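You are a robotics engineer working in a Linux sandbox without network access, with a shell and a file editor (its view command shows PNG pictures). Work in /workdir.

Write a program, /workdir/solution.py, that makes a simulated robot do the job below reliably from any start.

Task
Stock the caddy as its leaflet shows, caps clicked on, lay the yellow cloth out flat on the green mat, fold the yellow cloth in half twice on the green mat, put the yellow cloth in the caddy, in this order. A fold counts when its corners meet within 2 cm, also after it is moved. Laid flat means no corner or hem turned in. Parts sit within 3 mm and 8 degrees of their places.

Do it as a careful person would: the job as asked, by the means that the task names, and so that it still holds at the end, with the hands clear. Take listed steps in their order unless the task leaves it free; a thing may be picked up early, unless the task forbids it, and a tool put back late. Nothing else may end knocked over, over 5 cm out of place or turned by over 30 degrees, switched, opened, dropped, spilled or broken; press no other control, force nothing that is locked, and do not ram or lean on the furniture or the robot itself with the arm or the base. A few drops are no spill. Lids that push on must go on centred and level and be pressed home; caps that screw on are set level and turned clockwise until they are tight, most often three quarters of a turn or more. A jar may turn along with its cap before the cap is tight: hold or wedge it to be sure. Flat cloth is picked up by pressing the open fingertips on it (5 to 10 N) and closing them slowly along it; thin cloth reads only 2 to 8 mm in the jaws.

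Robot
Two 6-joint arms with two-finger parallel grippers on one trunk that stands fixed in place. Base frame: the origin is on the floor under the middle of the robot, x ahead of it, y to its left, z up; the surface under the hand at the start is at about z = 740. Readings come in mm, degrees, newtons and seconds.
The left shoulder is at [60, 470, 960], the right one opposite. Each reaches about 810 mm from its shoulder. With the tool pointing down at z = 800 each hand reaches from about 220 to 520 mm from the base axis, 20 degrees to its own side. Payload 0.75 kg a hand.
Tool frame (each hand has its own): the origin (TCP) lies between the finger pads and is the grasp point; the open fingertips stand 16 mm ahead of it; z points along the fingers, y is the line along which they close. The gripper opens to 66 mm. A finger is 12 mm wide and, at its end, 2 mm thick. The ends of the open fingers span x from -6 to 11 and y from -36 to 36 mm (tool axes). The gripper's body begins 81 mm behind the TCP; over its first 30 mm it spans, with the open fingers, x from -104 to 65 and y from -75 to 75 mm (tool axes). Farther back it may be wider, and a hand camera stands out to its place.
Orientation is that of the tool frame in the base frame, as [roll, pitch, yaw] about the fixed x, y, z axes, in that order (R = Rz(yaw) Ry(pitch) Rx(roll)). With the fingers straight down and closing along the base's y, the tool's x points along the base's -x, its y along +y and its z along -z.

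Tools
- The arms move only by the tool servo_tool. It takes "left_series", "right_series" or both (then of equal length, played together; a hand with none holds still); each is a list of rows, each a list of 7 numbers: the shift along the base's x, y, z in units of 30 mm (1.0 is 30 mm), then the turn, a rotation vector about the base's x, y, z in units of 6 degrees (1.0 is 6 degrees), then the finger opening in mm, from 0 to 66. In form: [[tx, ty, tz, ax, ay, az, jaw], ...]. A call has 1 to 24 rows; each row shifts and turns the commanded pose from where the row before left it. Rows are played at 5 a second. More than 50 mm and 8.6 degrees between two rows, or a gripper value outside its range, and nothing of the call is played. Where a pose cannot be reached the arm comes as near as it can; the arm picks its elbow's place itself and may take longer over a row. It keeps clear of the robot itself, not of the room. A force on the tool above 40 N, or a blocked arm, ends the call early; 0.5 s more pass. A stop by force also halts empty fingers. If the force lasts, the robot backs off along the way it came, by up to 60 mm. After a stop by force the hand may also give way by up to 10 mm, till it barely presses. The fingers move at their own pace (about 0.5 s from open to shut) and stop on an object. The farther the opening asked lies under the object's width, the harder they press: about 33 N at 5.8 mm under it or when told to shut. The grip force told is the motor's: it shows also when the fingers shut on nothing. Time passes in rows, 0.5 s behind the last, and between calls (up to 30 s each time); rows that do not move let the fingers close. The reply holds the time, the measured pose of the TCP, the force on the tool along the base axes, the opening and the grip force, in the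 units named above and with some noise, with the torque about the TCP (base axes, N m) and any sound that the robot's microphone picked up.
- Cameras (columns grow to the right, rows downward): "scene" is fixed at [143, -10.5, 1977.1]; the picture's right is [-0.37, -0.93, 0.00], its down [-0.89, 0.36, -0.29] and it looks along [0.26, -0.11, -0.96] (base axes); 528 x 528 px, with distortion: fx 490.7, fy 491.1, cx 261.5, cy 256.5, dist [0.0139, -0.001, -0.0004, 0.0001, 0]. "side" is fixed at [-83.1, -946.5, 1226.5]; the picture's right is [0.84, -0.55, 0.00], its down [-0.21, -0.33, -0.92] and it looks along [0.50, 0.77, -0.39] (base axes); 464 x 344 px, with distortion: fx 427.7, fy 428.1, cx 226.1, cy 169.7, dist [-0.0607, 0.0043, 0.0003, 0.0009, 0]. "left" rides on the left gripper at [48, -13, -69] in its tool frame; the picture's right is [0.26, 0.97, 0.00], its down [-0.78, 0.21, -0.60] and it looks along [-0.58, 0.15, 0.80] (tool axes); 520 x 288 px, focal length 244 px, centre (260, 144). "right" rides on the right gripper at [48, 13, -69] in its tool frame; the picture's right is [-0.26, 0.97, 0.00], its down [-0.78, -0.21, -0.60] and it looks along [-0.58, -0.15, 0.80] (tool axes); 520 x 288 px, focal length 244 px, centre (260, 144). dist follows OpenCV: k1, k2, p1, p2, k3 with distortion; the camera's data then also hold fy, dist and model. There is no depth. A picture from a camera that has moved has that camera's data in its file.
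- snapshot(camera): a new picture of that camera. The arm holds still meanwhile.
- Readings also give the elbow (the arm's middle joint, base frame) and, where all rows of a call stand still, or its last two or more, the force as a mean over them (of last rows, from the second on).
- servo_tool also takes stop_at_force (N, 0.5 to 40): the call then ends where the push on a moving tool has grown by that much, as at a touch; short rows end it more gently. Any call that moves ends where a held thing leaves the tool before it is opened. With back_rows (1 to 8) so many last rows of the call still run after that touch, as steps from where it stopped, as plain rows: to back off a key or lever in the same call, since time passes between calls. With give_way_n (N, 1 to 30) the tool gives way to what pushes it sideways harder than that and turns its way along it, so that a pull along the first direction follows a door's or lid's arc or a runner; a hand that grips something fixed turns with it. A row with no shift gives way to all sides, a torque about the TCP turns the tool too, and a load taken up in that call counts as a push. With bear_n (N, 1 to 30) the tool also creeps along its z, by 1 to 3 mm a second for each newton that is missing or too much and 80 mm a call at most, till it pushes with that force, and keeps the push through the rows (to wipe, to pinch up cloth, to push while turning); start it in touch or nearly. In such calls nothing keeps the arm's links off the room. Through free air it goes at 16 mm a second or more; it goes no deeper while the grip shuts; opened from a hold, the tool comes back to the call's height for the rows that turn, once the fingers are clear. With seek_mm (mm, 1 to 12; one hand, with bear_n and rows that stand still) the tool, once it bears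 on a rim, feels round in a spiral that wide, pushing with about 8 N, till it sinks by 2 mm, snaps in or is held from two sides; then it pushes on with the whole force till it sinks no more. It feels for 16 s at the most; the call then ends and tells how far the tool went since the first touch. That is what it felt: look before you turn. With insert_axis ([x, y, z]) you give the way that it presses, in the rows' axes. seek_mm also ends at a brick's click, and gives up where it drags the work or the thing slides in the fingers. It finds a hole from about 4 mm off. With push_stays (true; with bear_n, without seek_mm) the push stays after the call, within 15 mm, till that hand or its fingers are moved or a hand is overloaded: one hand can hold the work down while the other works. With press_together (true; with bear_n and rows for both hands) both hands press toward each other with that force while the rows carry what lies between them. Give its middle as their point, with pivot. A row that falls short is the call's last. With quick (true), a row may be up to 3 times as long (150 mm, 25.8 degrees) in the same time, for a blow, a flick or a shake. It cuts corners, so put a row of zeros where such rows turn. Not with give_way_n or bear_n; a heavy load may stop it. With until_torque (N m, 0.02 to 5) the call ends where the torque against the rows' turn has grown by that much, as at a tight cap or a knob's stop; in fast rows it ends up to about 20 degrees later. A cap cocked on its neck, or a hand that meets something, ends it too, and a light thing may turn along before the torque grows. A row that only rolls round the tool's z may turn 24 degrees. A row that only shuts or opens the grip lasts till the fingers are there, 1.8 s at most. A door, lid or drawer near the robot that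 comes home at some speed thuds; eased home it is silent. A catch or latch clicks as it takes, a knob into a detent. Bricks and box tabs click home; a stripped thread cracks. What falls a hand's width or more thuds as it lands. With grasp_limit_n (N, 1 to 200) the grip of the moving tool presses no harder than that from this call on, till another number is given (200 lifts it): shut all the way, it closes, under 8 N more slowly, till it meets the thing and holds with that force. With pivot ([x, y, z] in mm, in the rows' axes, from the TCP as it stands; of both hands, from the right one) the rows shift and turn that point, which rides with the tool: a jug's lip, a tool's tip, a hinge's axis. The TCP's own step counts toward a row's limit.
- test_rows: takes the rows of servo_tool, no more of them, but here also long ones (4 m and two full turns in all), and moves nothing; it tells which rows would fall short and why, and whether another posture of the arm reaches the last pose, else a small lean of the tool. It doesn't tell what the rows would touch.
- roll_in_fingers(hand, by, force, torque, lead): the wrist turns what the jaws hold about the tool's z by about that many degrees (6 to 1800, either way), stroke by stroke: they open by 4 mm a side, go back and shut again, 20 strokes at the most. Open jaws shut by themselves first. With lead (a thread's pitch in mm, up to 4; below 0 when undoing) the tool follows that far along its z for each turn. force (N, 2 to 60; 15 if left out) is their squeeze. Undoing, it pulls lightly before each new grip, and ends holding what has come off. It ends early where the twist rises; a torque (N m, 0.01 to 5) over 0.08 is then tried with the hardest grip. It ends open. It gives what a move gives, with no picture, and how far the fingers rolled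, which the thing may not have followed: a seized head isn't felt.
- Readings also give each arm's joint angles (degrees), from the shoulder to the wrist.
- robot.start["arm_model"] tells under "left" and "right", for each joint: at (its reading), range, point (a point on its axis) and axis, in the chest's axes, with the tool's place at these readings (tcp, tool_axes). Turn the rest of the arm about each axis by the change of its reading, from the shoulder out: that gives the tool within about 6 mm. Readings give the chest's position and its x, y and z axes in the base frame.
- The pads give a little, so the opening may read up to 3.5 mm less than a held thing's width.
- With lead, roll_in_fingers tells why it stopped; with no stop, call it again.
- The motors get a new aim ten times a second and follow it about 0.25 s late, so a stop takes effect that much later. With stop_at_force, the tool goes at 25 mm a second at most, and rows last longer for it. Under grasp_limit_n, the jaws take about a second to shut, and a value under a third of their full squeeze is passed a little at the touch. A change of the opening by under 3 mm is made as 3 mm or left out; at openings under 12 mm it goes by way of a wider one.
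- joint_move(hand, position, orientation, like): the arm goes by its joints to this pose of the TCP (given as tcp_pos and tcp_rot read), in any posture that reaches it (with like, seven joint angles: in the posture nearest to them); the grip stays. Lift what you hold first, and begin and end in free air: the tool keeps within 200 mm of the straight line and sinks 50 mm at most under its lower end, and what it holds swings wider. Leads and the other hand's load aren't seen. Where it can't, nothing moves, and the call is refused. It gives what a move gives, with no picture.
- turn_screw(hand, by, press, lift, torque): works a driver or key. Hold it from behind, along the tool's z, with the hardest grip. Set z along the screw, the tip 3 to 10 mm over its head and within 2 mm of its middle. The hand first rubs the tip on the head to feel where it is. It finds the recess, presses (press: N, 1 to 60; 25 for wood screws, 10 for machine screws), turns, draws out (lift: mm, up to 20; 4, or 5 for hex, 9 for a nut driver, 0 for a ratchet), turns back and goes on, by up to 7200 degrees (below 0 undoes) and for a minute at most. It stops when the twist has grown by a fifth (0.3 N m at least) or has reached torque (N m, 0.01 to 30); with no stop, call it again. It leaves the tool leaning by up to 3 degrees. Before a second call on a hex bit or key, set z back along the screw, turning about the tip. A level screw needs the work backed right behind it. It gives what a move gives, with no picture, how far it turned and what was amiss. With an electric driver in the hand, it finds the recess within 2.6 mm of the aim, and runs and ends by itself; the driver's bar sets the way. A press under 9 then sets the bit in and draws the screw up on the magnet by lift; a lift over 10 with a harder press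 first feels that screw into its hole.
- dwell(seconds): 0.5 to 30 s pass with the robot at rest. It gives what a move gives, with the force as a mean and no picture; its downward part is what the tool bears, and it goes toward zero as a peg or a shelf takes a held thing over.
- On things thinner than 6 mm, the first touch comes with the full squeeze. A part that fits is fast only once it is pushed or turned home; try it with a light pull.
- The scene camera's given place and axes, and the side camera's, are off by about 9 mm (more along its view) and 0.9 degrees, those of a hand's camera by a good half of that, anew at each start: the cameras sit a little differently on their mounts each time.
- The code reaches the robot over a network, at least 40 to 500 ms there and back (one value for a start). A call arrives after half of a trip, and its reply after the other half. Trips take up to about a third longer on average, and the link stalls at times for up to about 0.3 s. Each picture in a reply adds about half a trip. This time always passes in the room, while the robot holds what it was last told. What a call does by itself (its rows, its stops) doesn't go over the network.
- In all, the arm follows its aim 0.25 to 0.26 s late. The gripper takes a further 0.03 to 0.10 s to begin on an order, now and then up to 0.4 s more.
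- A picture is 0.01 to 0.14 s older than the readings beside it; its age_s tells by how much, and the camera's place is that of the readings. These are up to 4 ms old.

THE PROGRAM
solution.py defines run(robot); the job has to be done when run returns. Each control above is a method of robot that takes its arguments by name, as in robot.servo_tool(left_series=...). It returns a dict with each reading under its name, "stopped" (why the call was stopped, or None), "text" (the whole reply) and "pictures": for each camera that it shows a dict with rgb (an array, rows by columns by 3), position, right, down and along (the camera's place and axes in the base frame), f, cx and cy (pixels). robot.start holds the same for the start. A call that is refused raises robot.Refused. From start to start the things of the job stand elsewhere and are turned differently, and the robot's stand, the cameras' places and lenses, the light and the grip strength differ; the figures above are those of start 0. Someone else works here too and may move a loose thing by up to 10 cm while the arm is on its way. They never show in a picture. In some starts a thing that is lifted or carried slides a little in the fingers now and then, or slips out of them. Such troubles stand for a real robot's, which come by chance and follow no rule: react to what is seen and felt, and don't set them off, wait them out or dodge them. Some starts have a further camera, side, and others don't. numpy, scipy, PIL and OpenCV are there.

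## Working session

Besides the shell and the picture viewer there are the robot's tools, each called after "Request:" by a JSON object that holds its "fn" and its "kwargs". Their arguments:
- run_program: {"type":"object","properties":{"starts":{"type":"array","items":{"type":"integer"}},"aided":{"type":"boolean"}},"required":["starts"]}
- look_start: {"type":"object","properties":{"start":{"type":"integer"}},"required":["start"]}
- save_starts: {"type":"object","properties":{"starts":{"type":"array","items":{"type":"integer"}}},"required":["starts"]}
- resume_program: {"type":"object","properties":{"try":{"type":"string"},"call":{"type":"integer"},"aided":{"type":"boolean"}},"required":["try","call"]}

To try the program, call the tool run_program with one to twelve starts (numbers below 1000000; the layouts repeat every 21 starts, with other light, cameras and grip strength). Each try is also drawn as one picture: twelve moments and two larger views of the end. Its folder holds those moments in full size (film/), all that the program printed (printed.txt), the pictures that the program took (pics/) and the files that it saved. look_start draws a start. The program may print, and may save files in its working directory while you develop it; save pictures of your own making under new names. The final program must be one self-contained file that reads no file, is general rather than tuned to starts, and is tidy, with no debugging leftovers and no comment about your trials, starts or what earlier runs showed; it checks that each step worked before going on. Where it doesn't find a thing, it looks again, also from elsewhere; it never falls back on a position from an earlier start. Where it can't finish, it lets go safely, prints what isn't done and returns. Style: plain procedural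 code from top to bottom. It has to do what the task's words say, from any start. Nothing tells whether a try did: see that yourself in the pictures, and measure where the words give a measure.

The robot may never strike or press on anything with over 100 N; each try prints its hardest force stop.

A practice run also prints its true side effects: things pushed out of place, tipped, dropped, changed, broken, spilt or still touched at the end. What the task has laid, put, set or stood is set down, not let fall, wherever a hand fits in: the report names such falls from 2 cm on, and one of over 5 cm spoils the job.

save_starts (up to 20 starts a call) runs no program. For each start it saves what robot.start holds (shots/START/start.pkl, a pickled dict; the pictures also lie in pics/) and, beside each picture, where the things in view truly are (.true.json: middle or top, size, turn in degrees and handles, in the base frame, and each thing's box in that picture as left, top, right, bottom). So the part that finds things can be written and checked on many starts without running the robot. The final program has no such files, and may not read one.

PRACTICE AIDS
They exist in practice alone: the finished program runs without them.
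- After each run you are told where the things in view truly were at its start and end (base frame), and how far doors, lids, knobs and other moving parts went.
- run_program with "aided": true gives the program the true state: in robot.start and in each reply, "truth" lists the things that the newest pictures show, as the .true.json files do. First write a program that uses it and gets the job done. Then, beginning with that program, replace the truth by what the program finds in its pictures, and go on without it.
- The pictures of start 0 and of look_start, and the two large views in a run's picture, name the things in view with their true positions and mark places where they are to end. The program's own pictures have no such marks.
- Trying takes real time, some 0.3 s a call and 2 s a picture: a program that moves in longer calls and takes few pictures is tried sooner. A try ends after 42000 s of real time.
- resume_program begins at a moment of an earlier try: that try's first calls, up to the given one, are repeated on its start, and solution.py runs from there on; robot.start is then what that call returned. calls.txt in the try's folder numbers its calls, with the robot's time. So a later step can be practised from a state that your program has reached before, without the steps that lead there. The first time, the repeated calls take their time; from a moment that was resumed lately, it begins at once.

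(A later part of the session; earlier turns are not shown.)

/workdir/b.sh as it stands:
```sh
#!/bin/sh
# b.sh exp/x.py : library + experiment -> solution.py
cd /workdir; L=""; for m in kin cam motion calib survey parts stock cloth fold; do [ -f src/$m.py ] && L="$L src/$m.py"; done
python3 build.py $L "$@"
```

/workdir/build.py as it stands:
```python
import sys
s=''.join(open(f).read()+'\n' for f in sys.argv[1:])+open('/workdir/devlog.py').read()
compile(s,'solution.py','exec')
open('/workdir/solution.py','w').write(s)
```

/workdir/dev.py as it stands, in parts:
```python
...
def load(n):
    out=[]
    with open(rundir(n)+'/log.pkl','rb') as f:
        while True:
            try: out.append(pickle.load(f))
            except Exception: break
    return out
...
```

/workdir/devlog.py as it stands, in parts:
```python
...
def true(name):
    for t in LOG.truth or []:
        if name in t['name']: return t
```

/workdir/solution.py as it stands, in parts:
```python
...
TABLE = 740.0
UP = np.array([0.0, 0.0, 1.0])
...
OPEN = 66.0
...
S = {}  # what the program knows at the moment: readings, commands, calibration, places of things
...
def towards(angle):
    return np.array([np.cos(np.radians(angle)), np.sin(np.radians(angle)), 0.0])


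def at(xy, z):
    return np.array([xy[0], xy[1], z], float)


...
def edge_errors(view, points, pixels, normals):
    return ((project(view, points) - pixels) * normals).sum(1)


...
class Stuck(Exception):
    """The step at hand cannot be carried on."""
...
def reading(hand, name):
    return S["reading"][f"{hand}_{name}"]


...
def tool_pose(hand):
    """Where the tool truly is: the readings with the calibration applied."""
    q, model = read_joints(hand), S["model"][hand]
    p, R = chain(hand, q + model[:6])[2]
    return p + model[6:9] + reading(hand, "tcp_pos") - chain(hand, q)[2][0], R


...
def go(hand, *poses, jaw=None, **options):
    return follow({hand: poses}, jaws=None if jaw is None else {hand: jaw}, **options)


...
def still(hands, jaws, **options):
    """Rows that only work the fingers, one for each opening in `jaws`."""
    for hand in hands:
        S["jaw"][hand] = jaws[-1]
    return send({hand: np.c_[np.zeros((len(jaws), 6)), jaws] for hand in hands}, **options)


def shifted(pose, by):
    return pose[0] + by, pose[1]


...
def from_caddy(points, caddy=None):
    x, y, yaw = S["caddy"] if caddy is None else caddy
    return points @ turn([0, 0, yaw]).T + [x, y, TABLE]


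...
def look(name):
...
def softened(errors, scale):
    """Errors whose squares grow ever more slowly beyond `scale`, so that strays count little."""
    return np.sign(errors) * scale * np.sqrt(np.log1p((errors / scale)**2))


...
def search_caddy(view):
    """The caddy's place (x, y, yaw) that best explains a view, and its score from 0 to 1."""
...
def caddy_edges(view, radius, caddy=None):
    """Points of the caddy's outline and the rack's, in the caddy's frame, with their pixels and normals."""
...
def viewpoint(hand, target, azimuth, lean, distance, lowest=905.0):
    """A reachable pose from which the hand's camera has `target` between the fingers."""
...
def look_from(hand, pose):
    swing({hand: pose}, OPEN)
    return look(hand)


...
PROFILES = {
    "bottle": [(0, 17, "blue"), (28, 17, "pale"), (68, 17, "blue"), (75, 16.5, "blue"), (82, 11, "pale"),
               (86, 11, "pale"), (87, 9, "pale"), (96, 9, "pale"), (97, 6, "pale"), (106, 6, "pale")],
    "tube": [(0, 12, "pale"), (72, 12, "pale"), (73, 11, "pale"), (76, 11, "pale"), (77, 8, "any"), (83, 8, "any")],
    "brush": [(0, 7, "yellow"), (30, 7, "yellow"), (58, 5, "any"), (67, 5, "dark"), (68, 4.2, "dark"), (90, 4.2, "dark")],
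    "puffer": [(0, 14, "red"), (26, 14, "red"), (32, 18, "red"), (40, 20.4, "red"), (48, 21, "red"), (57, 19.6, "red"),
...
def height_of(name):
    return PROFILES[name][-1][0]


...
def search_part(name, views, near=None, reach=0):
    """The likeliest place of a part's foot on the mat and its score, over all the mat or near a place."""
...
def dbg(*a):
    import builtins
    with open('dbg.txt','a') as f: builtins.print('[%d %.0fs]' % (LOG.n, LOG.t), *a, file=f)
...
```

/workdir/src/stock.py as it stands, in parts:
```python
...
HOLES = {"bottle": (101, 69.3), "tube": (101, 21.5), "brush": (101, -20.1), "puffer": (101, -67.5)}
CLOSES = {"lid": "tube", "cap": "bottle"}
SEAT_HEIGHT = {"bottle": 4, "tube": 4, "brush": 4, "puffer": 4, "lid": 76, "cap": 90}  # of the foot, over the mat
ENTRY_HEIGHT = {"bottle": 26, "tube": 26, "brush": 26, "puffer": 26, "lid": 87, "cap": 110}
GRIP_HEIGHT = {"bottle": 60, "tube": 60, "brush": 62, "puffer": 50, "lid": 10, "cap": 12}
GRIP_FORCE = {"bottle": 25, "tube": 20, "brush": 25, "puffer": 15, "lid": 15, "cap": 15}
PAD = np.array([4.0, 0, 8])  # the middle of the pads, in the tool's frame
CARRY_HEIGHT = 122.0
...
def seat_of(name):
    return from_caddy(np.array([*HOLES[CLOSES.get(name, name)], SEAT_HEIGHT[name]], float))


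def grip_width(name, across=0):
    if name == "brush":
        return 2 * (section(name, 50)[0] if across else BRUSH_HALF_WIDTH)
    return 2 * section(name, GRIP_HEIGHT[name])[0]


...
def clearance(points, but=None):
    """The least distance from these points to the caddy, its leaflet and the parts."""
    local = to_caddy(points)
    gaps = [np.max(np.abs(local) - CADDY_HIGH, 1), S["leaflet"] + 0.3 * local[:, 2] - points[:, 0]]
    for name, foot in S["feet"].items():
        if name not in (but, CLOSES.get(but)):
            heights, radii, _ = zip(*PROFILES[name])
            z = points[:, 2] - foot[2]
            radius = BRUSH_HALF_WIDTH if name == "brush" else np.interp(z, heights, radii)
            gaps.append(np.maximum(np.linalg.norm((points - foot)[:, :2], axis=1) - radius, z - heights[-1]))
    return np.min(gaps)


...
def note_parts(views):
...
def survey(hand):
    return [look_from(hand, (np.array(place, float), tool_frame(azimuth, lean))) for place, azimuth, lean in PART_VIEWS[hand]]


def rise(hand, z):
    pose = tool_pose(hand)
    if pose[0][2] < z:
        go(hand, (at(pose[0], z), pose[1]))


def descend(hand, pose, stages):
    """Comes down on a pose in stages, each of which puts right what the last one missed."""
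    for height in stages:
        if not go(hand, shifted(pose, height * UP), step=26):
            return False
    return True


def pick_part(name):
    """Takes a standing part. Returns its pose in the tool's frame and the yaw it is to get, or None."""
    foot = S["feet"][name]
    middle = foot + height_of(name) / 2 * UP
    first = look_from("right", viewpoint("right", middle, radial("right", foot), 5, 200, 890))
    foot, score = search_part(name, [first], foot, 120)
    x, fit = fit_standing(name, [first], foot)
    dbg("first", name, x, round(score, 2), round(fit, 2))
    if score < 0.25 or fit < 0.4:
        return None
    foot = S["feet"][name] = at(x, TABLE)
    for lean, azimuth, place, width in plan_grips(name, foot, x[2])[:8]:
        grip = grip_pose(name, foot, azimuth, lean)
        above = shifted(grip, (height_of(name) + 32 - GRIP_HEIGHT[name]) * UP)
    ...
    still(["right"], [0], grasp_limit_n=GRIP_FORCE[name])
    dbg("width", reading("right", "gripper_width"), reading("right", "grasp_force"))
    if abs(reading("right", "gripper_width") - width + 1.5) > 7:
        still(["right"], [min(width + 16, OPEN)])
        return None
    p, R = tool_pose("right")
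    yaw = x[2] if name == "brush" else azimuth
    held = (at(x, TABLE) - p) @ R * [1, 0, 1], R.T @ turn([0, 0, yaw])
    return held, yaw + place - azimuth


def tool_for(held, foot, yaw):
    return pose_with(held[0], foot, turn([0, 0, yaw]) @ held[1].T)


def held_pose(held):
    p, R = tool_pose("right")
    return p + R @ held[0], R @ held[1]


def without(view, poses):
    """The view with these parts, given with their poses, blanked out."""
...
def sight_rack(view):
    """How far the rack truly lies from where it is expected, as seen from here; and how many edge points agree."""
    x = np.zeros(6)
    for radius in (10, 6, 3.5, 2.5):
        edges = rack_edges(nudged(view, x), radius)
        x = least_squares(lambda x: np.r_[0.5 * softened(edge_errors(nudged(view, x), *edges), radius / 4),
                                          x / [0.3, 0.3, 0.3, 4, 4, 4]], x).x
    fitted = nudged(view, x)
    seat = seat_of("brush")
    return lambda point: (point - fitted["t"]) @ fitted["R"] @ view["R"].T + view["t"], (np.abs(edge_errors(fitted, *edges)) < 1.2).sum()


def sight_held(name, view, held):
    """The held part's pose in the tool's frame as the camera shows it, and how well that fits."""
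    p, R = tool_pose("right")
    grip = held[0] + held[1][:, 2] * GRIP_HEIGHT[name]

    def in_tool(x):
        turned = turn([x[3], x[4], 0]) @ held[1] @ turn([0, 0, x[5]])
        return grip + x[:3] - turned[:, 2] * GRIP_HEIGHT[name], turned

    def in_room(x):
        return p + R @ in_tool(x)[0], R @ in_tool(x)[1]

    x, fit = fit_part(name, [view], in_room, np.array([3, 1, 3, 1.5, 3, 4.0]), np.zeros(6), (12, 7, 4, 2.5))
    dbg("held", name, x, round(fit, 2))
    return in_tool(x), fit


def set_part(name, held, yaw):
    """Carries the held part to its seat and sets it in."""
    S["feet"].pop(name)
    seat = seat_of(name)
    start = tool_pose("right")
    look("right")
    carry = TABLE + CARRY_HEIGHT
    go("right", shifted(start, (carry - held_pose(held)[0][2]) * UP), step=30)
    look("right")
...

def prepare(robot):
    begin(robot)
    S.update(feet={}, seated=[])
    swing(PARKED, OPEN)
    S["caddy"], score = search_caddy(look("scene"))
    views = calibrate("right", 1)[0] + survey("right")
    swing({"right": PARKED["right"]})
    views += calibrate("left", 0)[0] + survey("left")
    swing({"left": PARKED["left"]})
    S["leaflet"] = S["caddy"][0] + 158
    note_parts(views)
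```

```bash
cd /workdir; python3 - <<'E'
import json,glob
for s in range(20):
    f=glob.glob(f'shots/{s}/pics/*scene*.true.json')
    d=json.load(open(f[0])); d=d if isinstance(d,list) else d.get('things',d)
    o=[]
    for k in ('white cleaning','bottle','swab tube','brush','puffer','swab lid','spray cap','yellow cloth'):
        t=[t for t in d if k in t['name'] and 'goal' not in t['name']]
        o.append('%s(%d,%d)'%(k.split()[-1][:3],*t[0]['centre'][:2]) if t else k[:3]+'-')
    print(s,' '.join(o))
E
grep -h "seat off\|sounds\|feel\|seek" runs/007_start5/dbg.txt | cut -c1-700 | head -8
```

```text
0 cle(500,-310) bot(393,-454) tub(340,-459) bru(289,-250) puf(359,-151) lid(290,-336) cap(302,-512) clo(494,-137)
1 cle(500,-260) bot(412,-444) tub(510,-413) bru(323,-205) puf(404,41) lid(328,-149) cap(329,-28) clo(509,-32)
2 cle(500,-210) bot(427,68) tub(472,-370) bru(280,-174) puf(368,-4) lid(316,-304) cap(292,-382) clo(538,10)
3 cle(550,-260) bot(374,-201) tub(353,-400) bru(367,-288) puf(504,-71) lid(482,-410) cap(372,80) clo(565,8)
4 cle(500,-260) bot(310,-376) tub(397,-416) bru(303,-288) puf(411,-2) lid(477,-122) cap(307,-137) clo(511,-10)
5 cle(500,-260) bot(294,38) tub(456,-414) bru(314,-206) puf(491,-79) lid(362,-398) cap(314,-79) clo(481,24)
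6 cle(500,-260) bot(288,-202) tub(374,-412) bru(292,-328) puf(394,-41) lid(361,-104) cap(329,-424) clo(506,65)
7 cle(500,-260) bot(301,-373) tub(459,-466) bru(287,-252) puf(358,7) lid(330,-227) cap(387,-417) clo(488,7)
8 cle(500,-260) bot(304,-392) tub(377,-478) bru(289,-313) puf(422,-72) lid(325,-156) cap(476,-424) clo(438,36)
9 cle(500,-260) bot(396,22) tub(385,-441) bru(298,-294) puf(264,6) lid(300,-350) cap(295,-78) clo(485,-70)
10 cle(500,-260) bot(306,-173) tub(393,-449) bru(291,-296) puf(392,-38) lid(281,-230) cap(290,63) clo(424,20)
11 cle(500,-160) bot(450,74) tub(314,-292) bru(338,-154) puf(304,-84) lid(393,-373) cap(395,-321) clo(474,16)
12 cle(500,-260) bot(410,-90) tub(346,-409) bru(307,-273) puf(365,-24) lid(315,-329) cap(503,-436) clo(445,11)
13 cle(500,-260) bot(504,33) tub(326,-223) bru(424,-403) puf(382,-82) lid(374,-415) cap(317,-281) clo(426,8)
14 cle(500,-260) bot(425,45) tub(318,-75) bru(323,-283) puf(293,7) lid(326,-382) cap(468,-402) clo(555,-43)
15 cle(500,-260) bot(283,-411) tub(311,-313) bru(306,-249) puf(370,14) lid(318,-465) cap(453,-416) clo(495,-28)
16 cle(500,-260) bot(402,65) tub(342,-444) bru(293,-222) puf(281,-431) lid(319,-294) cap(311,-95) clo(491,-20)
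17 cle(500,-260) bot(445,-95) tub(306,-374) bru(429,-389) puf(408,40) lid(311,-473) cap(317,-188) clo(541,-8)
18 cle(500,-310) bot(466,-27) tub(385,-476) bru(287,-259) puf(412,-110) lid(335,-219) cap(299,-171) clo(546,-69)
19 cle(500,-310) bot(319,-260) tub(308,-487) bru(403,-448) puf(345,-132) lid(285,-395) cap(369,-31) clo(522,-70)
[52 93s] seat off [ 1.3 -1.5 -2.6] 
[77 138s] seat off [ 2.6 -0.  -3.6] 
[102 184s] seat off [ 5.1  2.5 17.4] 
[127 214s] seat off [ 3.3 -1.6 12.3] 
[151 260s] seat off [ 4.9  4.8 -6.9] 
[176 293s] seat off [ 2.6 -0.3 -4.1] snap
```

```bash
cd /workdir; python3 - <<'E'
s=open('src/stock.py').read()
i=s.index('def set_part(');j=s.index('def prepare(')
new='''def find_caddy(views):
    """Finds the caddy anew, for it may have been moved."""
    caddy = max((search_caddy(view) for view in views), key=lambda found: found[1])[0]
    for radius in (14, 8, 4, 2.5):
        edges = [caddy_edges(view, radius, caddy) for view in views]
        caddy = least_squares(lambda x: softened(np.concatenate(
            [edge_errors(view, from_caddy(e[0], x), *e[1:]) for view, e in zip(views, edges)] + [0.01 * (x - caddy)]),
            radius / 4), caddy).x
    dbg("caddy", S["caddy"], "->", caddy)
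    S["caddy"] = caddy


def aim(name, held):
    """Sees the held part and the rack in one picture. Returns how the part is held and its seat, or None."""
    still(["right"], [0])
    view = look("right")
    seen, fit = sight_held(name, view, held)
    held = seen if fit > 0.45 else held
    placed, count = sight_rack(without(view, {name: held_pose(held)}))
    seat = seat_of(name)
    dbg("rack", placed(seat) - seat, count)
    return held, placed(seat) if count >= 25 else None


def height_over(seat, held):
    return held_pose(held)[0][2] - seat[2]


def push_home(name, held, seat):
    """Feels a part that hangs just over its seat into it. True if it has got home."""
    down, depth = [0, 0, -1], ENTRY_HEIGHT[name] - SEAT_HEIGHT[name]
    S["sounds"] = ""
    still(["right"], [0] * 10, bear_n=5, insert_axis=down)
    dbg("borne", held_pose(held)[0] - seat, S["sounds"], S["reading"]["time"])
    if height_over(seat, held) > depth - 7:
        still(["right"], [0] * 2, bear_n=10, seek_mm=6, insert_axis=down)
        dbg("sought", held_pose(held)[0] - seat, S["sounds"], S["reading"]["time"], [(k, v) for k, v in S["reading"].items() if "seek" in k or "felt" in k or "touch" in k])
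    if height_over(seat, held) > depth - 7:
        return False
    for force in (16, 24, 30) if name in CLOSES else (8,):
        if "snap" not in S["sounds"]:
            still(["right"], [0] * 6, bear_n=force, insert_axis=down)
            dbg("pressed", force, held_pose(held)[0] - seat, S["sounds"], S["reading"]["time"])
    return "snap" in S["sounds"] if name in CLOSES else height_over(seat, held) < 5


def set_part(name, held, yaw):
    """Carries the held part to its seat and sets it in. False if it has slipped out on the way."""
    S["feet"].pop(name)
    carry = TABLE + CARRY_HEIGHT
    for attempt in range(4):
        go("right", shifted(tool_pose("right"), (carry - held_pose(held)[0][2]) * UP), step=30)
        near = tool_for(held, at(seat_of(name) - 45 * towards(S["caddy"][2]), carry), yaw + S["caddy"][2])
        go("right", near, step=30)
        held, seat = aim(name, held)
        if reading("right", "gripper_width") < 4:
            return False
        if seat is None:
            go("right", shifted(near, [-70, 0, 110]))
            still(["right"], [0])
            find_caddy([without(look("right"), {name: held_pose(held)})])
            continue
        for stages in ((35, 12), (4,)):
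            entry = tool_for(held, seat + (ENTRY_HEIGHT[name] - SEAT_HEIGHT[name]) * UP, yaw + S["caddy"][2])
            if len(stages) > 1:
                go("right", (at(entry[0], max(near[0][2], entry[0][2] + 25)), entry[1]), step=30)
            descend("right", entry, stages)
            if len(stages) > 1:
                held, closer = aim(name, held)
                seat = seat if closer is None else closer
        dbg("entry off", tool_pose("right")[0] - entry[0], "TRUE", true_off(name))
        home = push_home(name, held, seat)
        S["play"]["right"] = np.zeros(6)
        if home:
            break
    else:
        raise Stuck(f"the {name} does not go into its place")
    still(["right"], [min(max(reading("right", "gripper_width"), grip_width(name)) + 10, OPEN)])
    go("right", shifted(tool_pose("right"), (height_of(name) - GRIP_HEIGHT[name] + 28) * UP), step=20)
    S["seated"].append(name)
    return True


def stock(name):
    for attempt in range(5):
        rise("right", 890)
        if attempt or name not in S["feet"]:
            note_parts(survey("right"))
        got = name in S["feet"] and pick_part(name)
        if got and set_part(name, *got):
            return
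    raise Stuck(f"the {name} could not be taken")


'''
s=s[:i]+new+s[j:]
s=s.replace('''    seat = seat_of("brush")
    return lambda''','''    return lambda''')
s=s.replace('"puffer": 15, "lid": 15, "cap": 15}','"puffer": 28, "lid": 28, "cap": 28}')
s=s.replace('foot, score = search_part(name, [first], foot, 120)','foot, score = search_part(name, [first], foot, 15)')
s=s.replace('''    for name, foot in S["feet"].items():
        if name not in (but''','''    for name, foot in [*S["feet"].items(), *((name, seat_of(name)) for name in S["seated"])]:
        if name not in (but''')
s=s.replace('return held, yaw + place - azimuth','return held, yaw + place - azimuth - S["caddy"][2]')
s=s.replace('np.array([3, 1, 3, 1.5, 3, 4.0])','np.array([1.5, 0.7, 2, 1.0, 3, 3.0])')
open('src/stock.py','w').write(s)
E
cat > exp/e6.py <<'E'
NAMES=dict(bottle='blue spray bottle',tube='swab tube',brush='yellow dusting brush',puffer='red air puffer',cap='orange spray cap',lid='green swab lid')
def true_off(name):
    t,c=true(NAMES[name]),true('white cleaning')
    if t and c: return (np.array(t['centre'])-c['centre'])[:2]-HOLES[CLOSES.get(name,name)],t['centre'][2]-height_of(name)/2-740-SEAT_HEIGHT[name],t.get('tilt')
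def run(robot):
    prepare(robot)
    for name in PROFILES:
        try:
            stock(name)
        except Stuck as e:
            print(e); break
        look("right")
        dbg("DONE", name, true_off(name))
    rise("right", 890)
    look_from("right", viewpoint("right", seat_of("brush") + 50 * UP, 10, 15, 260))
E
./b.sh exp/e6.py; python3 -c "import ast;ast.parse(open('solution.py').read())"
```

```text
(no output)
```

Request:
{"fn": "run_program", "kwargs": {"starts": [5,13,2,9,14,19], "aided": true}}

```text
start 5: the program ran to its end; ended at 211 s after 121 calls; force stops 0; side effects: none; picture: runs/008_start5/film.png
truly, at the start (base frame, mm): blue spray bottle middle [294.0, 38.0, 793.0], turned -24.0 degrees; swab tube middle [456.0, -414.0, 781.0], turned 94.0 degrees; yellow dusting brush middle [314.0, -206.0, 785.0], turned -88.0 degrees; red air puffer middle [491.0, -79.0, 796.0], turned 46.0 degrees; orange spray cap middle [314.0, -79.0, 752.0], turned -86.0 degrees; green swab lid middle [362.0, -398.0, 748.0], turned -97.0 degrees; yellow cloth middle [481.0, 24.0, 758.0], its own corners [[432.0, 59.0, 741.0], [399.0, -10.0, 747.0], [594.0, -38.0, 741.0], [481.0, 83.0, 748.0]], 28% lying open; green mat top [574.0, 15.0, 740.0], turned -90.0 degrees; caddy top [471.0, -260.0, 744.0], turned -90.0 degrees; white cleaning caddy middle [500.0, -260.0, 754.0], turned -90.0 degrees
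truly, at the end (base frame, mm): blue spray bottle middle [603.0, -190.0, 797.0], turned -56.0 degrees; swab tube middle [649.0, -241.0, 752.0], turned 3.0 degrees; yellow dusting brush middle [314.0, -206.0, 785.0], turned -88.0 degrees; red air puffer middle [491.0, -79.0, 796.0], turned 46.0 degrees; orange spray cap middle [314.0, -79.0, 752.0], turned -86.0 degrees; green swab lid middle [362.0, -398.0, 748.0], turned -97.0 degrees; yellow cloth middle [481.0, 24.0, 758.0], its own corners [[432.0, 59.0, 741.0], [399.0, -10.0, 747.0], [594.0, -38.0, 741.0], [481.0, 83.0, 748.0]], 28% lying open; green mat top [574.0, 15.0, 740.0], turned -90.0 degrees; caddy top [471.0, -260.0, 744.0], turned -90.0 degrees; white cleaning caddy middle [500.0, -260.0, 754.0], turned -90.0 degrees; caddy leaflet middle [765.0, -224.0, 873.0], turned -88.0 degrees; brass thumb nut middle [357.0, -570.0, 750.0], turned -90.0 degrees; finned aluminium block middle [447.0, -598.0, 757.0], turned -86.0 degrees; burnt processor middle [262.0, -583.0, 755.0], turned -90.0 degrees; brass thumb nut middle [357.0, -626.0, 750.0], turned -90.0 degrees; pink chip rest middle [262.0, -583.0, 746.0], turned -90.0 degrees
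[118 207s] the tube does not go into its place

start 13: the program ran to its end; ended at 88 s after 72 calls; force stops 1, the hardest at 40 N; side effects: none; picture: runs/008_start13/film.png
truly, at the start (base frame, mm): blue spray bottle middle [504.0, 33.0, 793.0], turned 24.0 degrees; swab tube middle [326.0, -223.0, 781.0], turned 152.0 degrees; yellow dusting brush middle [424.0, -403.0, 785.0], turned -61.0 degrees; red air puffer middle [382.0, -82.0, 796.0], turned 68.0 degrees; orange spray cap middle [317.0, -281.0, 752.0], turned 93.0 degrees; green swab lid middle [374.0, -415.0, 748.0], turned -58.0 degrees; yellow cloth middle [426.0, 8.0, 758.0], its own corners [[401.0, 60.0, 741.0], [340.0, 4.0, 748.0], [508.0, -81.0, 741.0], [476.0, 65.0, 763.0]], 27% lying open; green mat top [574.0, 15.0, 740.0], turned -90.0 degrees; caddy top [471.0, -260.0, 744.0], turned -90.0 degrees; white cleaning caddy middle [500.0, -260.0, 754.0], turned -90.0 degrees; caddy leaflet middle [753.0, -246.0, 873.0], turned -90.0 degrees; brass thumb nut middle [357.0, -570.0, 750.0], turned -90.0 degrees
truly, at the end (base frame, mm): blue spray bottle middle [680.0, -174.0, 757.0], turned 17.0 degrees; swab tube middle [326.0, -223.0, 781.0], turned 152.0 degrees; yellow dusting brush middle [424.0, -403.0, 785.0], turned -61.0 degrees; red air puffer middle [382.0, -82.0, 796.0], turned 68.0 degrees; orange spray cap middle [317.0, -281.0, 752.0], turned 93.0 degrees; green swab lid middle [374.0, -415.0, 748.0], turned -58.0 degrees; yellow cloth middle [427.0, 9.0, 757.0], its own corners [[401.0, 60.0, 741.0], [340.0, 4.0, 748.0], [508.0, -81.0, 741.0], [493.0, 74.0, 741.0]], 30% lying open; green mat top [574.0, 15.0, 740.0], turned -90.0 degrees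; caddy top [471.0, -260.0, 744.0], turned -90.0 degrees; burnt processor middle [262.0, -583.0, 755.0], turned -90.0 degrees; pink chip rest middle [262.0, -583.0, 746.0], turned -90.0 degrees; brass thumb nut middle [357.0, -570.0, 750.0], turned -90.0 degrees; brass thumb nut middle [357.0, -626.0, 750.0], turned -90.0 degrees; finned aluminium block middle [447.0, -598.0, 757.0], turned -86.0 degrees; black clamp bar middle [257.0, -768.0, 744.0], turned -88.0 degrees; white data lead middle [392.0, 722.0, 743.0]
[70 84s] the bottle does not go into its place

start 2: the program ran to its end; ended at 117 s after 83 calls; force stops 0; side effects: none; picture: runs/008_start2/film.png
truly, at the start (base frame, mm): blue spray bottle middle [427.0, 68.0, 793.0], turned 163.0 degrees; swab tube middle [472.0, -370.0, 781.0], turned -32.0 degrees; yellow dusting brush middle [280.0, -174.0, 785.0], turned -78.0 degrees; red air puffer middle [368.0, -4.0, 796.0], turned 71.0 degrees; orange spray cap middle [292.0, -382.0, 752.0], turned -180.0 degrees; green swab lid middle [316.0, -304.0, 748.0], turned 39.0 degrees; yellow cloth middle [538.0, 10.0, 758.0], its own corners [[502.0, 43.0, 741.0], [480.0, -34.0, 747.0], [645.0, -58.0, 741.0], [556.0, 65.0, 741.0]], 24% lying open; green mat top [574.0, 65.0, 740.0], turned -90.0 degrees; caddy top [471.0, -210.0, 744.0], turned -90.0 degrees; white cleaning caddy middle [500.0, -210.0, 754.0], turned -90.0 degrees
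truly, at the end (base frame, mm): blue spray bottle middle [598.0, -86.0, 794.0], turned -132.0 degrees; swab tube middle [472.0, -370.0, 781.0], turned -32.0 degrees; yellow dusting brush middle [280.0, -174.0, 785.0], turned -78.0 degrees; red air puffer middle [368.0, -4.0, 796.0], turned 71.0 degrees; orange spray cap middle [292.0, -382.0, 752.0], turned -180.0 degrees; green swab lid middle [316.0, -304.0, 748.0], turned 39.0 degrees; yellow cloth middle [539.0, 10.0, 758.0], its own corners [[502.0, 43.0, 741.0], [479.0, -33.0, 746.0], [645.0, -59.0, 741.0], [556.0, 65.0, 741.0]], 24% lying open; green mat top [574.0, 65.0, 740.0], turned -90.0 degrees; caddy top [471.0, -210.0, 744.0], turned -90.0 degrees; white cleaning caddy middle [500.0, -210.0, 754.0], turned -90.0 degrees; caddy leaflet middle [767.0, -165.0, 873.0], turned -94.0 degrees
[81 114s] the tube is out of reach

start 9: the program ran to its end; ended at 268 s after 176 calls; force stops 0; side effects: none; picture: runs/008_start9/film.png
truly, at the start (base frame, mm): blue spray bottle middle [396.0, 22.0, 793.0], turned 56.0 degrees; swab tube middle [385.0, -441.0, 781.0], turned -100.0 degrees; yellow dusting brush middle [298.0, -294.0, 785.0], turned -74.0 degrees; red air puffer middle [264.0, 6.0, 796.0], turned 122.0 degrees; orange spray cap middle [295.0, -78.0, 752.0], turned 175.0 degrees; green swab lid middle [300.0, -350.0, 748.0], turned 98.0 degrees; yellow cloth middle [485.0, -70.0, 756.0], its own corners [[438.0, -37.0, 741.0], [412.0, -108.0, 745.0], [594.0, -115.0, 741.0], [481.0, 3.0, 743.0]], 28% lying open; green mat top [574.0, 15.0, 740.0], turned -90.0 degrees; caddy top [471.0, -260.0, 744.0], turned -90.0 degrees; white cleaning caddy middle [500.0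, -260.0, 754.0], turned -90.0 degrees
truly, at the end (base frame, mm): blue spray bottle middle [604.0, -191.0, 797.0], turned 30.0 degrees; swab tube middle [604.0, -238.0, 785.0], turned 0.0 degrees; yellow dusting brush middle [604.0, -280.0, 789.0], turned -90.0 degrees; red air puffer middle [648.0, -347.0, 793.0], turned 70.0 degrees; orange spray cap middle [295.0, -78.0, 752.0], turned 175.0 degrees; green swab lid middle [300.0, -350.0, 748.0], turned 98.0 degrees; yellow cloth middle [485.0, -70.0, 756.0], its own corners [[438.0, -37.0, 741.0], [412.0, -108.0, 745.0], [594.0, -115.0, 741.0], [481.0, 3.0, 743.0]], 28% lying open; green mat top [574.0, 15.0, 740.0], turned -90.0 degrees; caddy top [472.0, -260.0, 744.0], turned -90.0 degrees; white cleaning caddy middle [501.0, -260.0, 754.0], turned -90.0 degrees; caddy leaflet middle [763.0, -226.0, 873.0], turned -92.0 degrees; brass thumb nut middle [357.0, -570.0, 750.0], turned -90.0 degrees; finned aluminium block middle [447.0, -598.0, 757.0], turned -86.0 degrees; burnt processor middle [262.0, -583.0, 755.0], turned -90.0 degrees; brass thumb nut middle [357.0, -626.0, 750.0], turned -90.0 degrees; pink chip rest middle [262.0, -583.0, 746.0], turned -90.0 degrees
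[173 264s] the puffer does not go into its place

start 14: the program ran to its end; ended at 427 s after 253 calls; force stops 0; side effects: none; picture: runs/008_start14/film.png
truly, at the start (base frame, mm): blue spray bottle middle [425.0, 45.0, 793.0], turned 40.0 degrees; swab tube middle [318.0, -75.0, 781.0], turned 54.0 degrees; yellow dusting brush middle [323.0, -283.0, 785.0], turned -76.0 degrees; red air puffer middle [293.0, 7.0, 796.0], turned -171.0 degrees; orange spray cap middle [468.0, -402.0, 752.0], turned -161.0 degrees; green swab lid middle [326.0, -382.0, 748.0], turned -177.0 degrees; yellow cloth middle [555.0, -43.0, 755.0], its own corners [[517.0, -2.0, 741.0], [476.0, -64.0, 754.0], [645.0, -127.0, 741.0], [594.0, 7.0, 743.0]], 26% lying open; green mat top [574.0, 15.0, 740.0], turned -90.0 degrees; caddy top [471.0, -260.0, 744.0], turned -90.0 degrees; white cleaning caddy middle [500.0, -260.0, 754.0], turned -90.0 degrees; caddy leaflet middle [766.0, -248.0, 873.0], turned -91.0 degrees
truly, at the end (base frame, mm): blue spray bottle middle [596.0, -198.0, 807.0], turned 21.0 degrees; swab tube middle [603.0, -238.0, 785.0], turned 34.0 degrees; yellow dusting brush middle [603.0, -280.0, 789.0], turned -90.0 degrees; red air puffer middle [602.0, -327.0, 800.0], turned 177.0 degrees; orange spray cap middle [589.0, -207.0, 851.0], turned 162.0 degrees; green swab lid middle [603.0, -238.0, 824.0], turned 135.0 degrees; yellow cloth middle [555.0, -43.0, 755.0], its own corners [[517.0, -2.0, 741.0], [476.0, -64.0, 754.0], [645.0, -127.0, 741.0], [594.0, 7.0, 743.0]], 26% lying open; green mat top [574.0, 15.0, 740.0], turned -90.0 degrees; caddy top [472.0, -259.0, 744.0], turned -90.0 degrees; white cleaning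 caddy middle [501.0, -260.0, 754.0], turned -90.0 degrees; caddy leaflet middle [766.0, -248.0, 873.0], turned -91.0 degrees; brass thumb nut middle [357.0, -570.0, 750.0], turned -90.0 degrees; finned aluminium block middle [447.0, -598.0, 757.0], turned -86.0 degrees; burnt processor middle [262.0, -583.0, 755.0], turned -90.0 degrees; brass thumb nut middle [357.0, -626.0, 750.0], turned -90.0 degrees; pink chip rest middle [262.0, -583.0, 746.0], turned -90.0 degrees

start 19: the program ran to its end; ended at 349 s after 181 calls; force stops 0; side effects: none; picture: runs/008_start19/film.png
truly, at the start (base frame, mm): blue spray bottle middle [319.0, -260.0, 793.0], turned -83.0 degrees; swab tube middle [308.0, -487.0, 781.0], turned 82.0 degrees; yellow dusting brush middle [403.0, -448.0, 785.0], turned -121.0 degrees; red air puffer middle [345.0, -132.0, 796.0], turned -47.0 degrees; orange spray cap middle [369.0, -31.0, 752.0], turned 73.0 degrees; green swab lid middle [285.0, -395.0, 748.0], turned 175.0 degrees; yellow cloth middle [522.0, -70.0, 758.0], its own corners [[470.0, -35.0, 741.0], [451.0, -103.0, 776.0], [628.0, -155.0, 741.0], [537.0, -12.0, 767.0]], 23% lying open; green mat top [574.0, -35.0, 740.0], turned -90.0 degrees; caddy top [471.0, -310.0, 744.0], turned -90.0 degrees; white cleaning caddy middle [500.0, -310.0, 754.0], turned -90.0 degrees
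truly, at the end (base frame, mm): blue spray bottle middle [598.0, -241.0, 797.0], turned -50.0 degrees; swab tube middle [597.0, -289.0, 785.0], turned -169.0 degrees; yellow dusting brush middle [513.0, -281.0, 751.0], turned -7.0 degrees; red air puffer middle [345.0, -132.0, 796.0], turned -47.0 degrees; orange spray cap middle [369.0, -31.0, 752.0], turned 73.0 degrees; green swab lid middle [285.0, -395.0, 748.0], turned 175.0 degrees; yellow cloth middle [522.0, -70.0, 758.0], its own corners [[470.0, -35.0, 741.0], [451.0, -103.0, 776.0], [628.0, -155.0, 741.0], [537.0, -12.0, 767.0]], 23% lying open; green mat top [574.0, -35.0, 740.0], turned -90.0 degrees; caddy top [465.0, -309.0, 744.0], turned -91.0 degrees; white cleaning caddy middle [494.0, -310.0, 754.0], turned -91.0 degrees; caddy leaflet middle [765.0, -303.0, 873.0], turned -89.0 degrees; brass thumb nut middle [357.0, -620.0, 750.0], turned -90.0 degrees; finned aluminium block middle [447.0, -648.0, 757.0], turned -86.0 degrees; burnt processor middle [262.0, -633.0, 755.0], turned -90.0 degrees; pink chip rest middle [262.0, -633.0, 746.0], turned -90.0 degrees; white data lead middle [392.0, 672.0, 743.0]
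[178 344s] the brush does not go into its place
```

```bash
cd /workdir; for s in 5 13 2; do echo == $s; grep -v "calib\|seen\|plans" runs/008_start$s/dbg.txt | cut -c1-260; done
```

```text
== 5
[34 54s] first bottle [315.6  25.5   4.5] 0.79 0.88
[38 58s] second [314.5  23.6   6. ] 0.92 [315.3  24.7   5.3] 0.72 20 63 30
[41 61s] off [-1.   0.  -0.8]
[42 63s] width 32.2 21.4
[46 69s] held bottle [ 0.6  0.3  1.2  0.8 -2.   0.1] 0.79
[46 69s] rack [-0.2 -1.6 -0.4] 66
[51 74s] held bottle [-0.3 -0.4  0.6 -0.1  0.2  0.2] 0.82
[51 74s] rack [-0.1 -2.7 -2.5] 50
[52 76s] entry off [ 0.9 -0.6  3.7] TRUE (array([ 2. , -0.3]), 26.0, 1)
[53 78s] borne [ 1.8 -0.4 -0.2]  78.3
[54 80s] pressed 8 [ 2.8 -0.1 -0.2]  80.2
[57 83s] DONE bottle (array([1. , 0.7]), 0.0, 0)
[60 87s] first tube [ 461.3 -430.8    4.6] 0.93 0.9
[64 90s] second [ 459.9 -432.3    7. ] 0.92 [ 460.5 -432.    13. ] 0.68 14 21 45
[67 94s] off [ 0.8 -0.2  0.3]
[68 96s] width 22.7 18.1
[72 101s] held tube [ 0.1  0.8  2.2  1.7 -2.2  0.8] 0.78
[72 101s] rack [-0.2 -2.7 -1.1] 75
[77 106s] held tube [ 0.8  0.2 -1.   0.  -0.4  0.5] 0.86
[77 106s] rack [-0.  -2.3 -3.2] 52
[78 108s] entry off [ 2.1 -0.1  6.3] TRUE (array([5. , 2.5]), 26.5, 2)
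[79 110s] borne [ 9.   3.4 23.7]  110.3
[80 127s] sought [ 9.3  4.6 19.6]  127.2 [('the right tool went since the first touch', [-0.5, 0.7, -4.4])]
[84 131s] held tube [ 0.8  1.1 -1.5 -1.7 -0.2 -0.4] 0.35
[84 131s] rack [ 0.4 -2.1 -1.4] 84
[89 136s] held tube [-0.7  0.5  1.6  0.3 -0.2 -0.1] 0.47
[89 136s] rack [ 0.1 -2.2 -3.3] 56
[90 138s] entry off [0.8 2.1 3.7] TRUE (array([5. , 5.5]), 30.5, 9)
[91 140s] borne [ 6.7  4.6 17.8]  140.4
[92 157s] sought [11.   9.3 12.6]  157.3 [('the right tool went since the first touch', [3.3, 4.6, -5.5])]
[93 159s] pressed 8 [11.3  9.4 12.5]  159.3
[97 163s] held tube [-0.7  0.1 -5.7  0.4 -3.5  0.8] 0.67
[97 163s] rack [ 0.2 -2.  -1.1] 86
[102 168s] held tube [ 1.2  0.  -1.3  0.  -0.4  0.9] 0.74
[102 168s] rack [-0.1 -2.6 -3. ] 69
[103 170s] entry off [ 2.4 -2.7  5. ] TRUE (array([6. , 0.5]), 29.5, 5)
[104 173s] borne [ 9.4 -0.1 19.6]  172.8
[105 190s] sought [10.2  1.3 14.9]  190.2 [('the right tool went since the first touch', [0.0, 1.6, -4.9])]
[106 192s] pressed 8 [10.4  1.4 14.8]  192.1
[110 196s] held tube [-0.7  0.7 -3.8  1.  -4.6 -0.4] 0.58
[110 196s] rack [ 0.7 -2.1 -1.9] 127
[115 201s] held tube [-0.6 -0.   0.3 -0.3  0.4 -0.5] 0.64
[115 201s] rack [ 0.  -2.7 -3.2] 51
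[116 202s] entry off [-0.3  1.5  3.8] TRUE (array([3. , 3.5]), 29.5, 5)
[117 205s] borne [ 3.7  2.4 13.5]  205.2
[118 207s] pressed 8 [4.6 2.5 9.7]  207.1
== 13
[34 47s] first bottle [497.1  28.6 -10.4] 0.43 0.67
[38 51s] second [495.   28.1  -5.2] 0.81 [496.4  28.5  -3. ] 0.63 38 34 0
[41 54s] off [-0.9  1.8  1.2]
[42 55s] width 32.2 21.9
[46 60s] held bottle [-2.5 -1.1  6.4  2.6 -2.   0.7] 0.83
[46 60s] rack [ 0.2  0.6 -0.4] 17
[49 62s] caddy [ 494.6 -261.6   -0.4] -> [ 767.2 -336.7   27.3]
[51 66s] STOP None [('right hand out of reach, approached as far as the arm can', 'row 10 (row 10: the arm is stretched; short by 5.0 mm and 1.0 degrees)')]
[53 67s] held bottle [ 2.3 -0.   2.  -3.5 19.1 -1. ] 0.67
[53 67s] rack [ 0.5 -4.1  3.1] 10
[54 69s] STOP None [('right hand out of reach, approached as far as the arm can', 'row 2 (row 2: the arm is stretched; short by 20.0 mm and 1.0 degrees)')]
[56 69s] caddy [ 767.2 -336.7   27.3] -> [904.6 -92.8 -14.3]
[60 74s] held bottle [ 0.1  0.7  0.1 -1.4 15.1  0.6] 0.81
[60 74s] rack [-0. -0.  0.] 0
[63 78s] caddy [904.6 -92.8 -14.3] -> [ 848.1 -314.3   25.2]
[67 81s] held bottle [ 0.6 -0.5  0.3 -0.3  2.6  0.6] 0.22
[67 81s] rack [ 0. -0.  0.] 0
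[68 83s] STOP stopped in row 2 (right hand): the force on the tool passed its limit at 40 N (the readings are from after the stop); the commanded pose is now the measured one []
[70 84s] caddy [ 848.1 -314.3   25.2] -> [ 174. -496.  -30.]
== 2
[30 41s] STOP None [('left hand out of reach, approached as far as the arm can', 'row 6 (row 6: joint 5 at its end (1 is at the shoulder); short by 5.0 mm and 1.0 degrees)')]
[34 51s] first bottle [426.1  66.1   5.4] 0.84 0.97
[38 55s] second [424.5  65.5  11.2] 0.98 [425.8  65.9  21.5] 0.79 38 26 60
[41 58s] off [ 0.  -0.7 -2.7]
[42 60s] width 31.9 22.7
[46 65s] held bottle [-0.7  0.4  3.   0.1 -1.7 -1.6] 0.72
[46 65s] rack [-0.  0.  0.] 0
[49 68s] caddy [ 497.2 -210.    -0. ] -> [688. 196.  24.]
[53 75s] held bottle [-0.2 -0.4 -0.3  0.5  0.4  0. ] 0.84
[53 75s] rack [-0.1  1.5  2.2] 16
[56 78s] caddy [688. 196.  24.] -> [718. 120. -26.]
[60 84s] held bottle [ 0.1  0.7  0.1 -0.7 -0.4 -0.2] 0.75
[60 84s] rack [-2.6  1.  -3.9] 7
[61 86s] STOP None [('right hand out of reach, approached as far as the arm can', 'row 5 (row 5: the arm is stretched; short by 11.0 mm and 0.0 degrees)')]
[63 87s] caddy [718. 120. -26.] -> [824.1 -63.3  28.9]
[65 90s] STOP None [('right hand out of reach, approached as far as the arm can', 'row 7 (row 7: the arm is stretched; short by 4.0 mm and 3.0 degrees)')]
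[67 91s] held bottle [ 0.1 -0.3  0.2  0.5  0.1  0.4] 0.77
[67 91s] rack [ 0.1 -0.9  1.2] 36
[70 100s] STOP None [('right hand out of reach, approached as far as the arm can', 'row 6 (row 6: joint 2 at its end (1 is at the shoulder); short by 4.0 mm and 1.0 degrees)')]
[72 100s] held bottle [-0.2 -0.7 -0.1 -0.4 -0.  -0.3] 0.8
[72 100s] rack [-0.5  0.5 -0. ] 0
[73 102s] STOP None [('right hand out of reach, approached as far as the arm can', 'row 1 (row 1: joint 2 at its end (1 is at the shoulder); short by 3.0 mm and 0.0 degrees)')]
[73 102s] entry off [-278.2 -133.6   -9.4] TRUE (array([ 1. , 53.7]), 17.0, 2)
[74 104s] STOP None [('right hand out of reach, approached as far as the arm can', 'row 10 (row 10: joint 2 at its end (1 is at the shoulder); short by 0.0 mm and 0.0 degrees)')]
[74 104s] borne [-278.4 -130.2   -6.9]  104.5
[75 106s] pressed 8 [-279.4 -126.6   -8.3]  106.3
[78 110s] DONE bottle (array([-3. , 54.7]), -3.0, 6)
[79 111s] STOP None [('right hand out of reach, approached as far as the arm can', 'row 1 (row 1: the arm is stretched; short by 12.0 mm and 0.0 degrees)')]
[81 114s] first tube [ 467.5 -370.5    5.5] 0.93 0.94
```

```bash
cd /workdir; for s in 9 14 19; do echo == $s; grep "entry\|borne\|sought\|pressed\|DONE\|second\|STOP\|caddy" runs/008_start$s/dbg.txt | sed 's/array//; s/the right tool went since the first touch//; s/second.*\] [0-9.]* \([0-9]* [-0-9]* [-0-9.]*\)$/plan \1/' | cut -c1-130; done
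```

```text
== 9
[30 36s] STOP None [('left hand out of reach, approached as far as the arm can', 'row 6 (row 6: joint 5 at its end (1 is at the sh
[38 50s] plan 20 56 30
[52 64s] entry off [ 0.6 -1.   5.8] TRUE (([ 1. , -0.3]), 28.0, 1)
[53 66s] borne [ 1.  -0.8 -0.4]  66.1
[54 68s] pressed 8 [ 3.   0.4 -0.8]  67.8
[57 71s] DONE bottle (([ 2. , -0.3]), 0.0, 0)
[64 79s] plan 20 -55 45
[78 94s] entry off [-0.8  0.   4.8] TRUE (([0. , 1.5]), 27.5, 1)
[79 96s] borne [ 4.4  2.5 20.6]  96.3
[80 100s] STOP stopped in row 2 (right hand): it sank and bears again, or is held from two sides; the commanded pose is now the me
[80 100s] sought [ 3.7  1.4 -0.5]  100.4 [('', [-1.0, -1.0, -21.1])]
[81 102s] pressed 8 [ 6.3  3.1 -0.6]  102.2
[84 105s] DONE tube (([ 2. , -0.5]), -0.5, 0)
[91 113s] plan 20 102 90.26293800796446
[105 127s] entry off [ 0.4 -1.6  4. ] TRUE (([0. , 1.1]), 26.0, 1)
[106 130s] borne [ 2.3 -1.2 -0.3]  129.6
[107 131s] pressed 8 [ 3.4 -1.1 -0.6]  131.4
[110 134s] DONE brush (([2. , 0.1]), 0.0, 0)
[117 142s] plan 20 67 45
[131 158s] entry off [-1.2  1.2  2.2] TRUE (([-6. , -2.5]), 28.0, 3)
[132 161s] borne [ 3.   2.7 18.5]  160.6
[133 177s] sought [ 8.1  8.2 11.3]  177.3 [('', [4.7, 5.1, -7.0])]
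[134 179s] pressed 8 [ 8.5  7.9 11.1]  179.1
[144 188s] entry off [0.4 0.8 4.2] TRUE (([-4. , -2.5]), 30.0, 3)
[145 190s] borne [ 2.3  2.8 18.4]  190.2
[146 207s] sought [ 7.5  6.8 12.2]  206.9 [('', [4.5, 3.9, -6.3])]
[147 209s] pressed 8 [ 7.8  6.8 12.2]  208.7
[157 217s] entry off [0.1 2.4 5.2] TRUE (([-4. , -0.5]), 31.0, 1)
[158 220s] borne [ 1.2  2.7 18.1]  219.8
[159 237s] sought [ 6.2  7.5 11.9]  236.7 [('', [4.4, 5.1, -6.1])]
[160 238s] pressed 8 [ 7.1  8.5 11.4]  238.5
[170 247s] entry off [-0.8 -0.8  2.7] TRUE (([-1. , -1.5]), 26.0, 5)
[171 250s] borne [-0.2  0.8 19.6]  249.8
[172 263s] STOP stopped in row 2 (right hand): it sank and bears again, or is held from two sides; the commanded pose is now the m
[172 263s] sought [-1.8 -0.9 14.7]  262.6 [('', [-2.5, -2.4, -5.1])]
[173 264s] pressed 8 [ 1.5  1.5 13.4]  264.4
== 14
[38 59s] plan 26 55 30
[52 77s] entry off [ 0.7 -0.2 -1.2] TRUE (([ 1. , -0.3]), 21.0, 2)
[53 80s] borne [3.2 1.5 8. ]  79.6
[54 82s] pressed 8 [5.9 2.6 0.4]  81.6
[57 86s] DONE bottle (([1. , 0.7]), 0.0, 0)
[64 94s] plan 14 57 45
[78 112s] entry off [-1.3 -0.5 -0.5] TRUE (([0. , 0.5]), 21.5, 2)
[79 114s] borne [2.6 0.5 7. ]  114.5
[80 116s] pressed 8 [ 3.8  1.2 -0.4]  116.5
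[83 120s] DONE tube (([2. , 0.5]), -0.5, 0)
[90 130s] plan 20 104 90.10681586822909
[104 148s] entry off [-0.1 -1.4  3.4] TRUE (([0. , 1.1]), 26.0, 2)
[105 151s] borne [ 2.8 -0.6 21.1]  150.6
[106 168s] sought [ 4.4 -5.  17. ]  167.8 [('', [1.0, -5.1, -4.2])]
[116 179s] entry off [ 0.9 -0.7  7.1] TRUE (([0. , 0.1]), 29.0, 1)
[117 182s] borne [ 3.1 -0.7  8.4]  181.7
[118 184s] pressed 8 [ 3.9 -0.5 -0.2]  183.6
[121 187s] DONE brush (([1. , 0.1]), 0.0, 0)
[128 196s] plan 20 64 45
[142 215s] entry off [-0.4  0.8  1.3] TRUE (([-4. , -2.5]), 26.0, 2)
[143 218s] borne [3.2 1.2 6.6]  218.2
[144 220s] pressed 8 [ 5.7  3.1 -2.8]  220.2
[147 224s] DONE puffer (([1. , 0.5]), 0.0, 0)
[154 234s] plan 14 109 60
[168 252s] entry off [ 1.  -2.3  5.9] TRUE (([ 0. , -4.5]), 22.0, 2)
[169 255s] borne [6.  0.2 6.8]  254.6
[170 272s] sought [ 2.3 -4.5  6.2]  271.6 [('', [-4.1, -5.0, -0.4])]
[180 282s] entry off [1.9 0.1 6.7] TRUE (([ 1. , -1.5]), 21.0, 1)
[181 284s] borne [6.2 1.8 7.6]  284.5
[182 302s] sought [1.  2.8 7.5]  301.5 [('', [-5.6, 0.6, -0.1])]
[192 312s] entry off [ 3.2 -0.1  5.4] TRUE (([ 2. , -1.5]), 21.0, 3)
[193 314s] borne [8.3 2.  6.6]  314.4
[194 331s] sought [4.7 3.5 6.6]  331.4 [('', [-4.1, 1.2, 0.0])]
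[204 342s] entry off [-0.4  1.8  6.7] TRUE (([-1. , -0.5]), 22.0, 3)
[205 344s] borne [3.1 3.6 7. ]  344.4
[206 348s] STOP stopped in row 2 (right hand): it sank and bears again, or is held from two sides; the commanded pose is now the m
[206 348s] sought [ 3.2  3.4 -2.8]  348.4 [('', [0.1, -0.5, -9.8])]
[207 350s] pressed 16 [ 8.   7.2 -4.1] snap 350.4
[210 354s] DONE lid (([1. , 0.5]), 0.0, 0)
[217 364s] plan 20 70 30
[231 380s] entry off [ 2.2 -0.1  9.5] TRUE (([3. , 0.7]), 30.0, 1)
[232 383s] borne [ 8.2  2.5 19.9]  383.0
[233 400s] sought [ 8.3  1.1 19.1]  400.0 [('', [0.0, -1.4, -0.4])]
[243 410s] entry off [-1.6  3.   4.3] TRUE (([-1. ,  3.7]), 25.0, 2)
[244 413s] borne [ 1.1  3.3 19.4]  412.6
[245 416s] STOP stopped in row 2 (right hand): it sank and bears again, or is held from two sides; the commanded pose is now the m
[245 416s] sought [3.8 2.7 0.8]  416.0 [('', [2.5, -0.8, -18.7])]
[246 418s] pressed 16 [11.4  6.6  0.9]  417.9
[247 420s] pressed 24 [15.2  7.1 -0.6] snap 419.9
[250 423s] DONE cap (([-10. ,  -6.3]), 21.0, 8)
== 19
[38 56s] plan 14 -6 30
[52 73s] entry off [1.9 0.6 7.7] TRUE (([3. , 1.7]), 30.0, 1)
[53 76s] borne [ 9.7  2.8 21.3]  76.1
[54 93s] sought [ 4.7  0.5 19.7]  93.1 [('', [-5.8, -2.9, -1.9])]
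[64 103s] entry off [-0.5 -0.4  3.5] TRUE (([0. , 0.7]), 26.0, 0)
[65 106s] borne [ 0.9  0.2 -0.5]  106.1
[66 108s] pressed 8 [ 2.2  1.1 -0.6]  108.1
[69 112s] DONE bottle (([2. , 0.7]), 0.0, 0)
[76 121s] plan 20 -64 45
[90 140s] entry off [ 1.6 -1.   7.7] TRUE (([4. , 2.5]), 27.5, 1)
[91 142s] borne [ 8.4  2.  23.4]  142.2
[92 159s] sought [12.1  5.6 20.2]  159.2 [('', [2.7, 3.7, -3.3])]
[102 169s] entry off [-0.2  0.5  4.1] TRUE (([2. , 4.5]), 25.5, 1)
[103 172s] borne [ 4.1  2.4 22.9]  172.2
[104 189s] sought [ 2.5  0.5 19.7]  189.1 [('', [-2.6, -3.1, -3.2])]
[114 199s] entry off [-1.3 -0.5  2.3] TRUE (([-1. ,  0.5]), 24.5, 2)
[115 202s] borne [ 0.9 -0.6 -0.8]  202.0
[116 204s] pressed 8 [ 2.2  0.3 -1.1]  204.0
[119 208s] DONE tube (([2. , 0.5]), -0.5, 0)
[126 217s] plan 20 62 89.69396784829101
[140 234s] entry off [2.4 0.4 6.3] TRUE (([3. , 7.1]), 28.0, 6)
[141 237s] borne [ 8.   2.9 22.8]  236.6
[142 254s] sought [ 5.4 -2.3 20. ]  253.5 [('', [-4.1, -6.4, -2.8])]
[152 264s] entry off [1.7 1.7 6.7] TRUE (([ 2. , 10.1]), 28.0, 5)
[153 267s] borne [ 6.8  3.2 22.8]  266.7
[154 284s] sought [ 4.1 -3.  20.8]  283.7 [('', [-3.4, -7.2, -2.1])]
[164 294s] entry off [0.  0.8 5.2] TRUE (([-1. ,  8.1]), 29.0, 7)
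[165 297s] borne [ 2.4  1.2 19. ]  297.1
[166 314s] sought [ 0.9 -6.  15.9]  314.0 [('', [-3.8, -8.2, -3.2])]
[176 324s] entry off [-2.5 -1.6  0.5] TRUE (([-3. ,  6.1]), 23.0, 4)
[177 327s] borne [-0.8 -0.5 22.3]  327.1
[178 344s] sought [-0.6 -9.3 19.2]  344.1 [('', [-2.2, -10.3, -3.0])]
```

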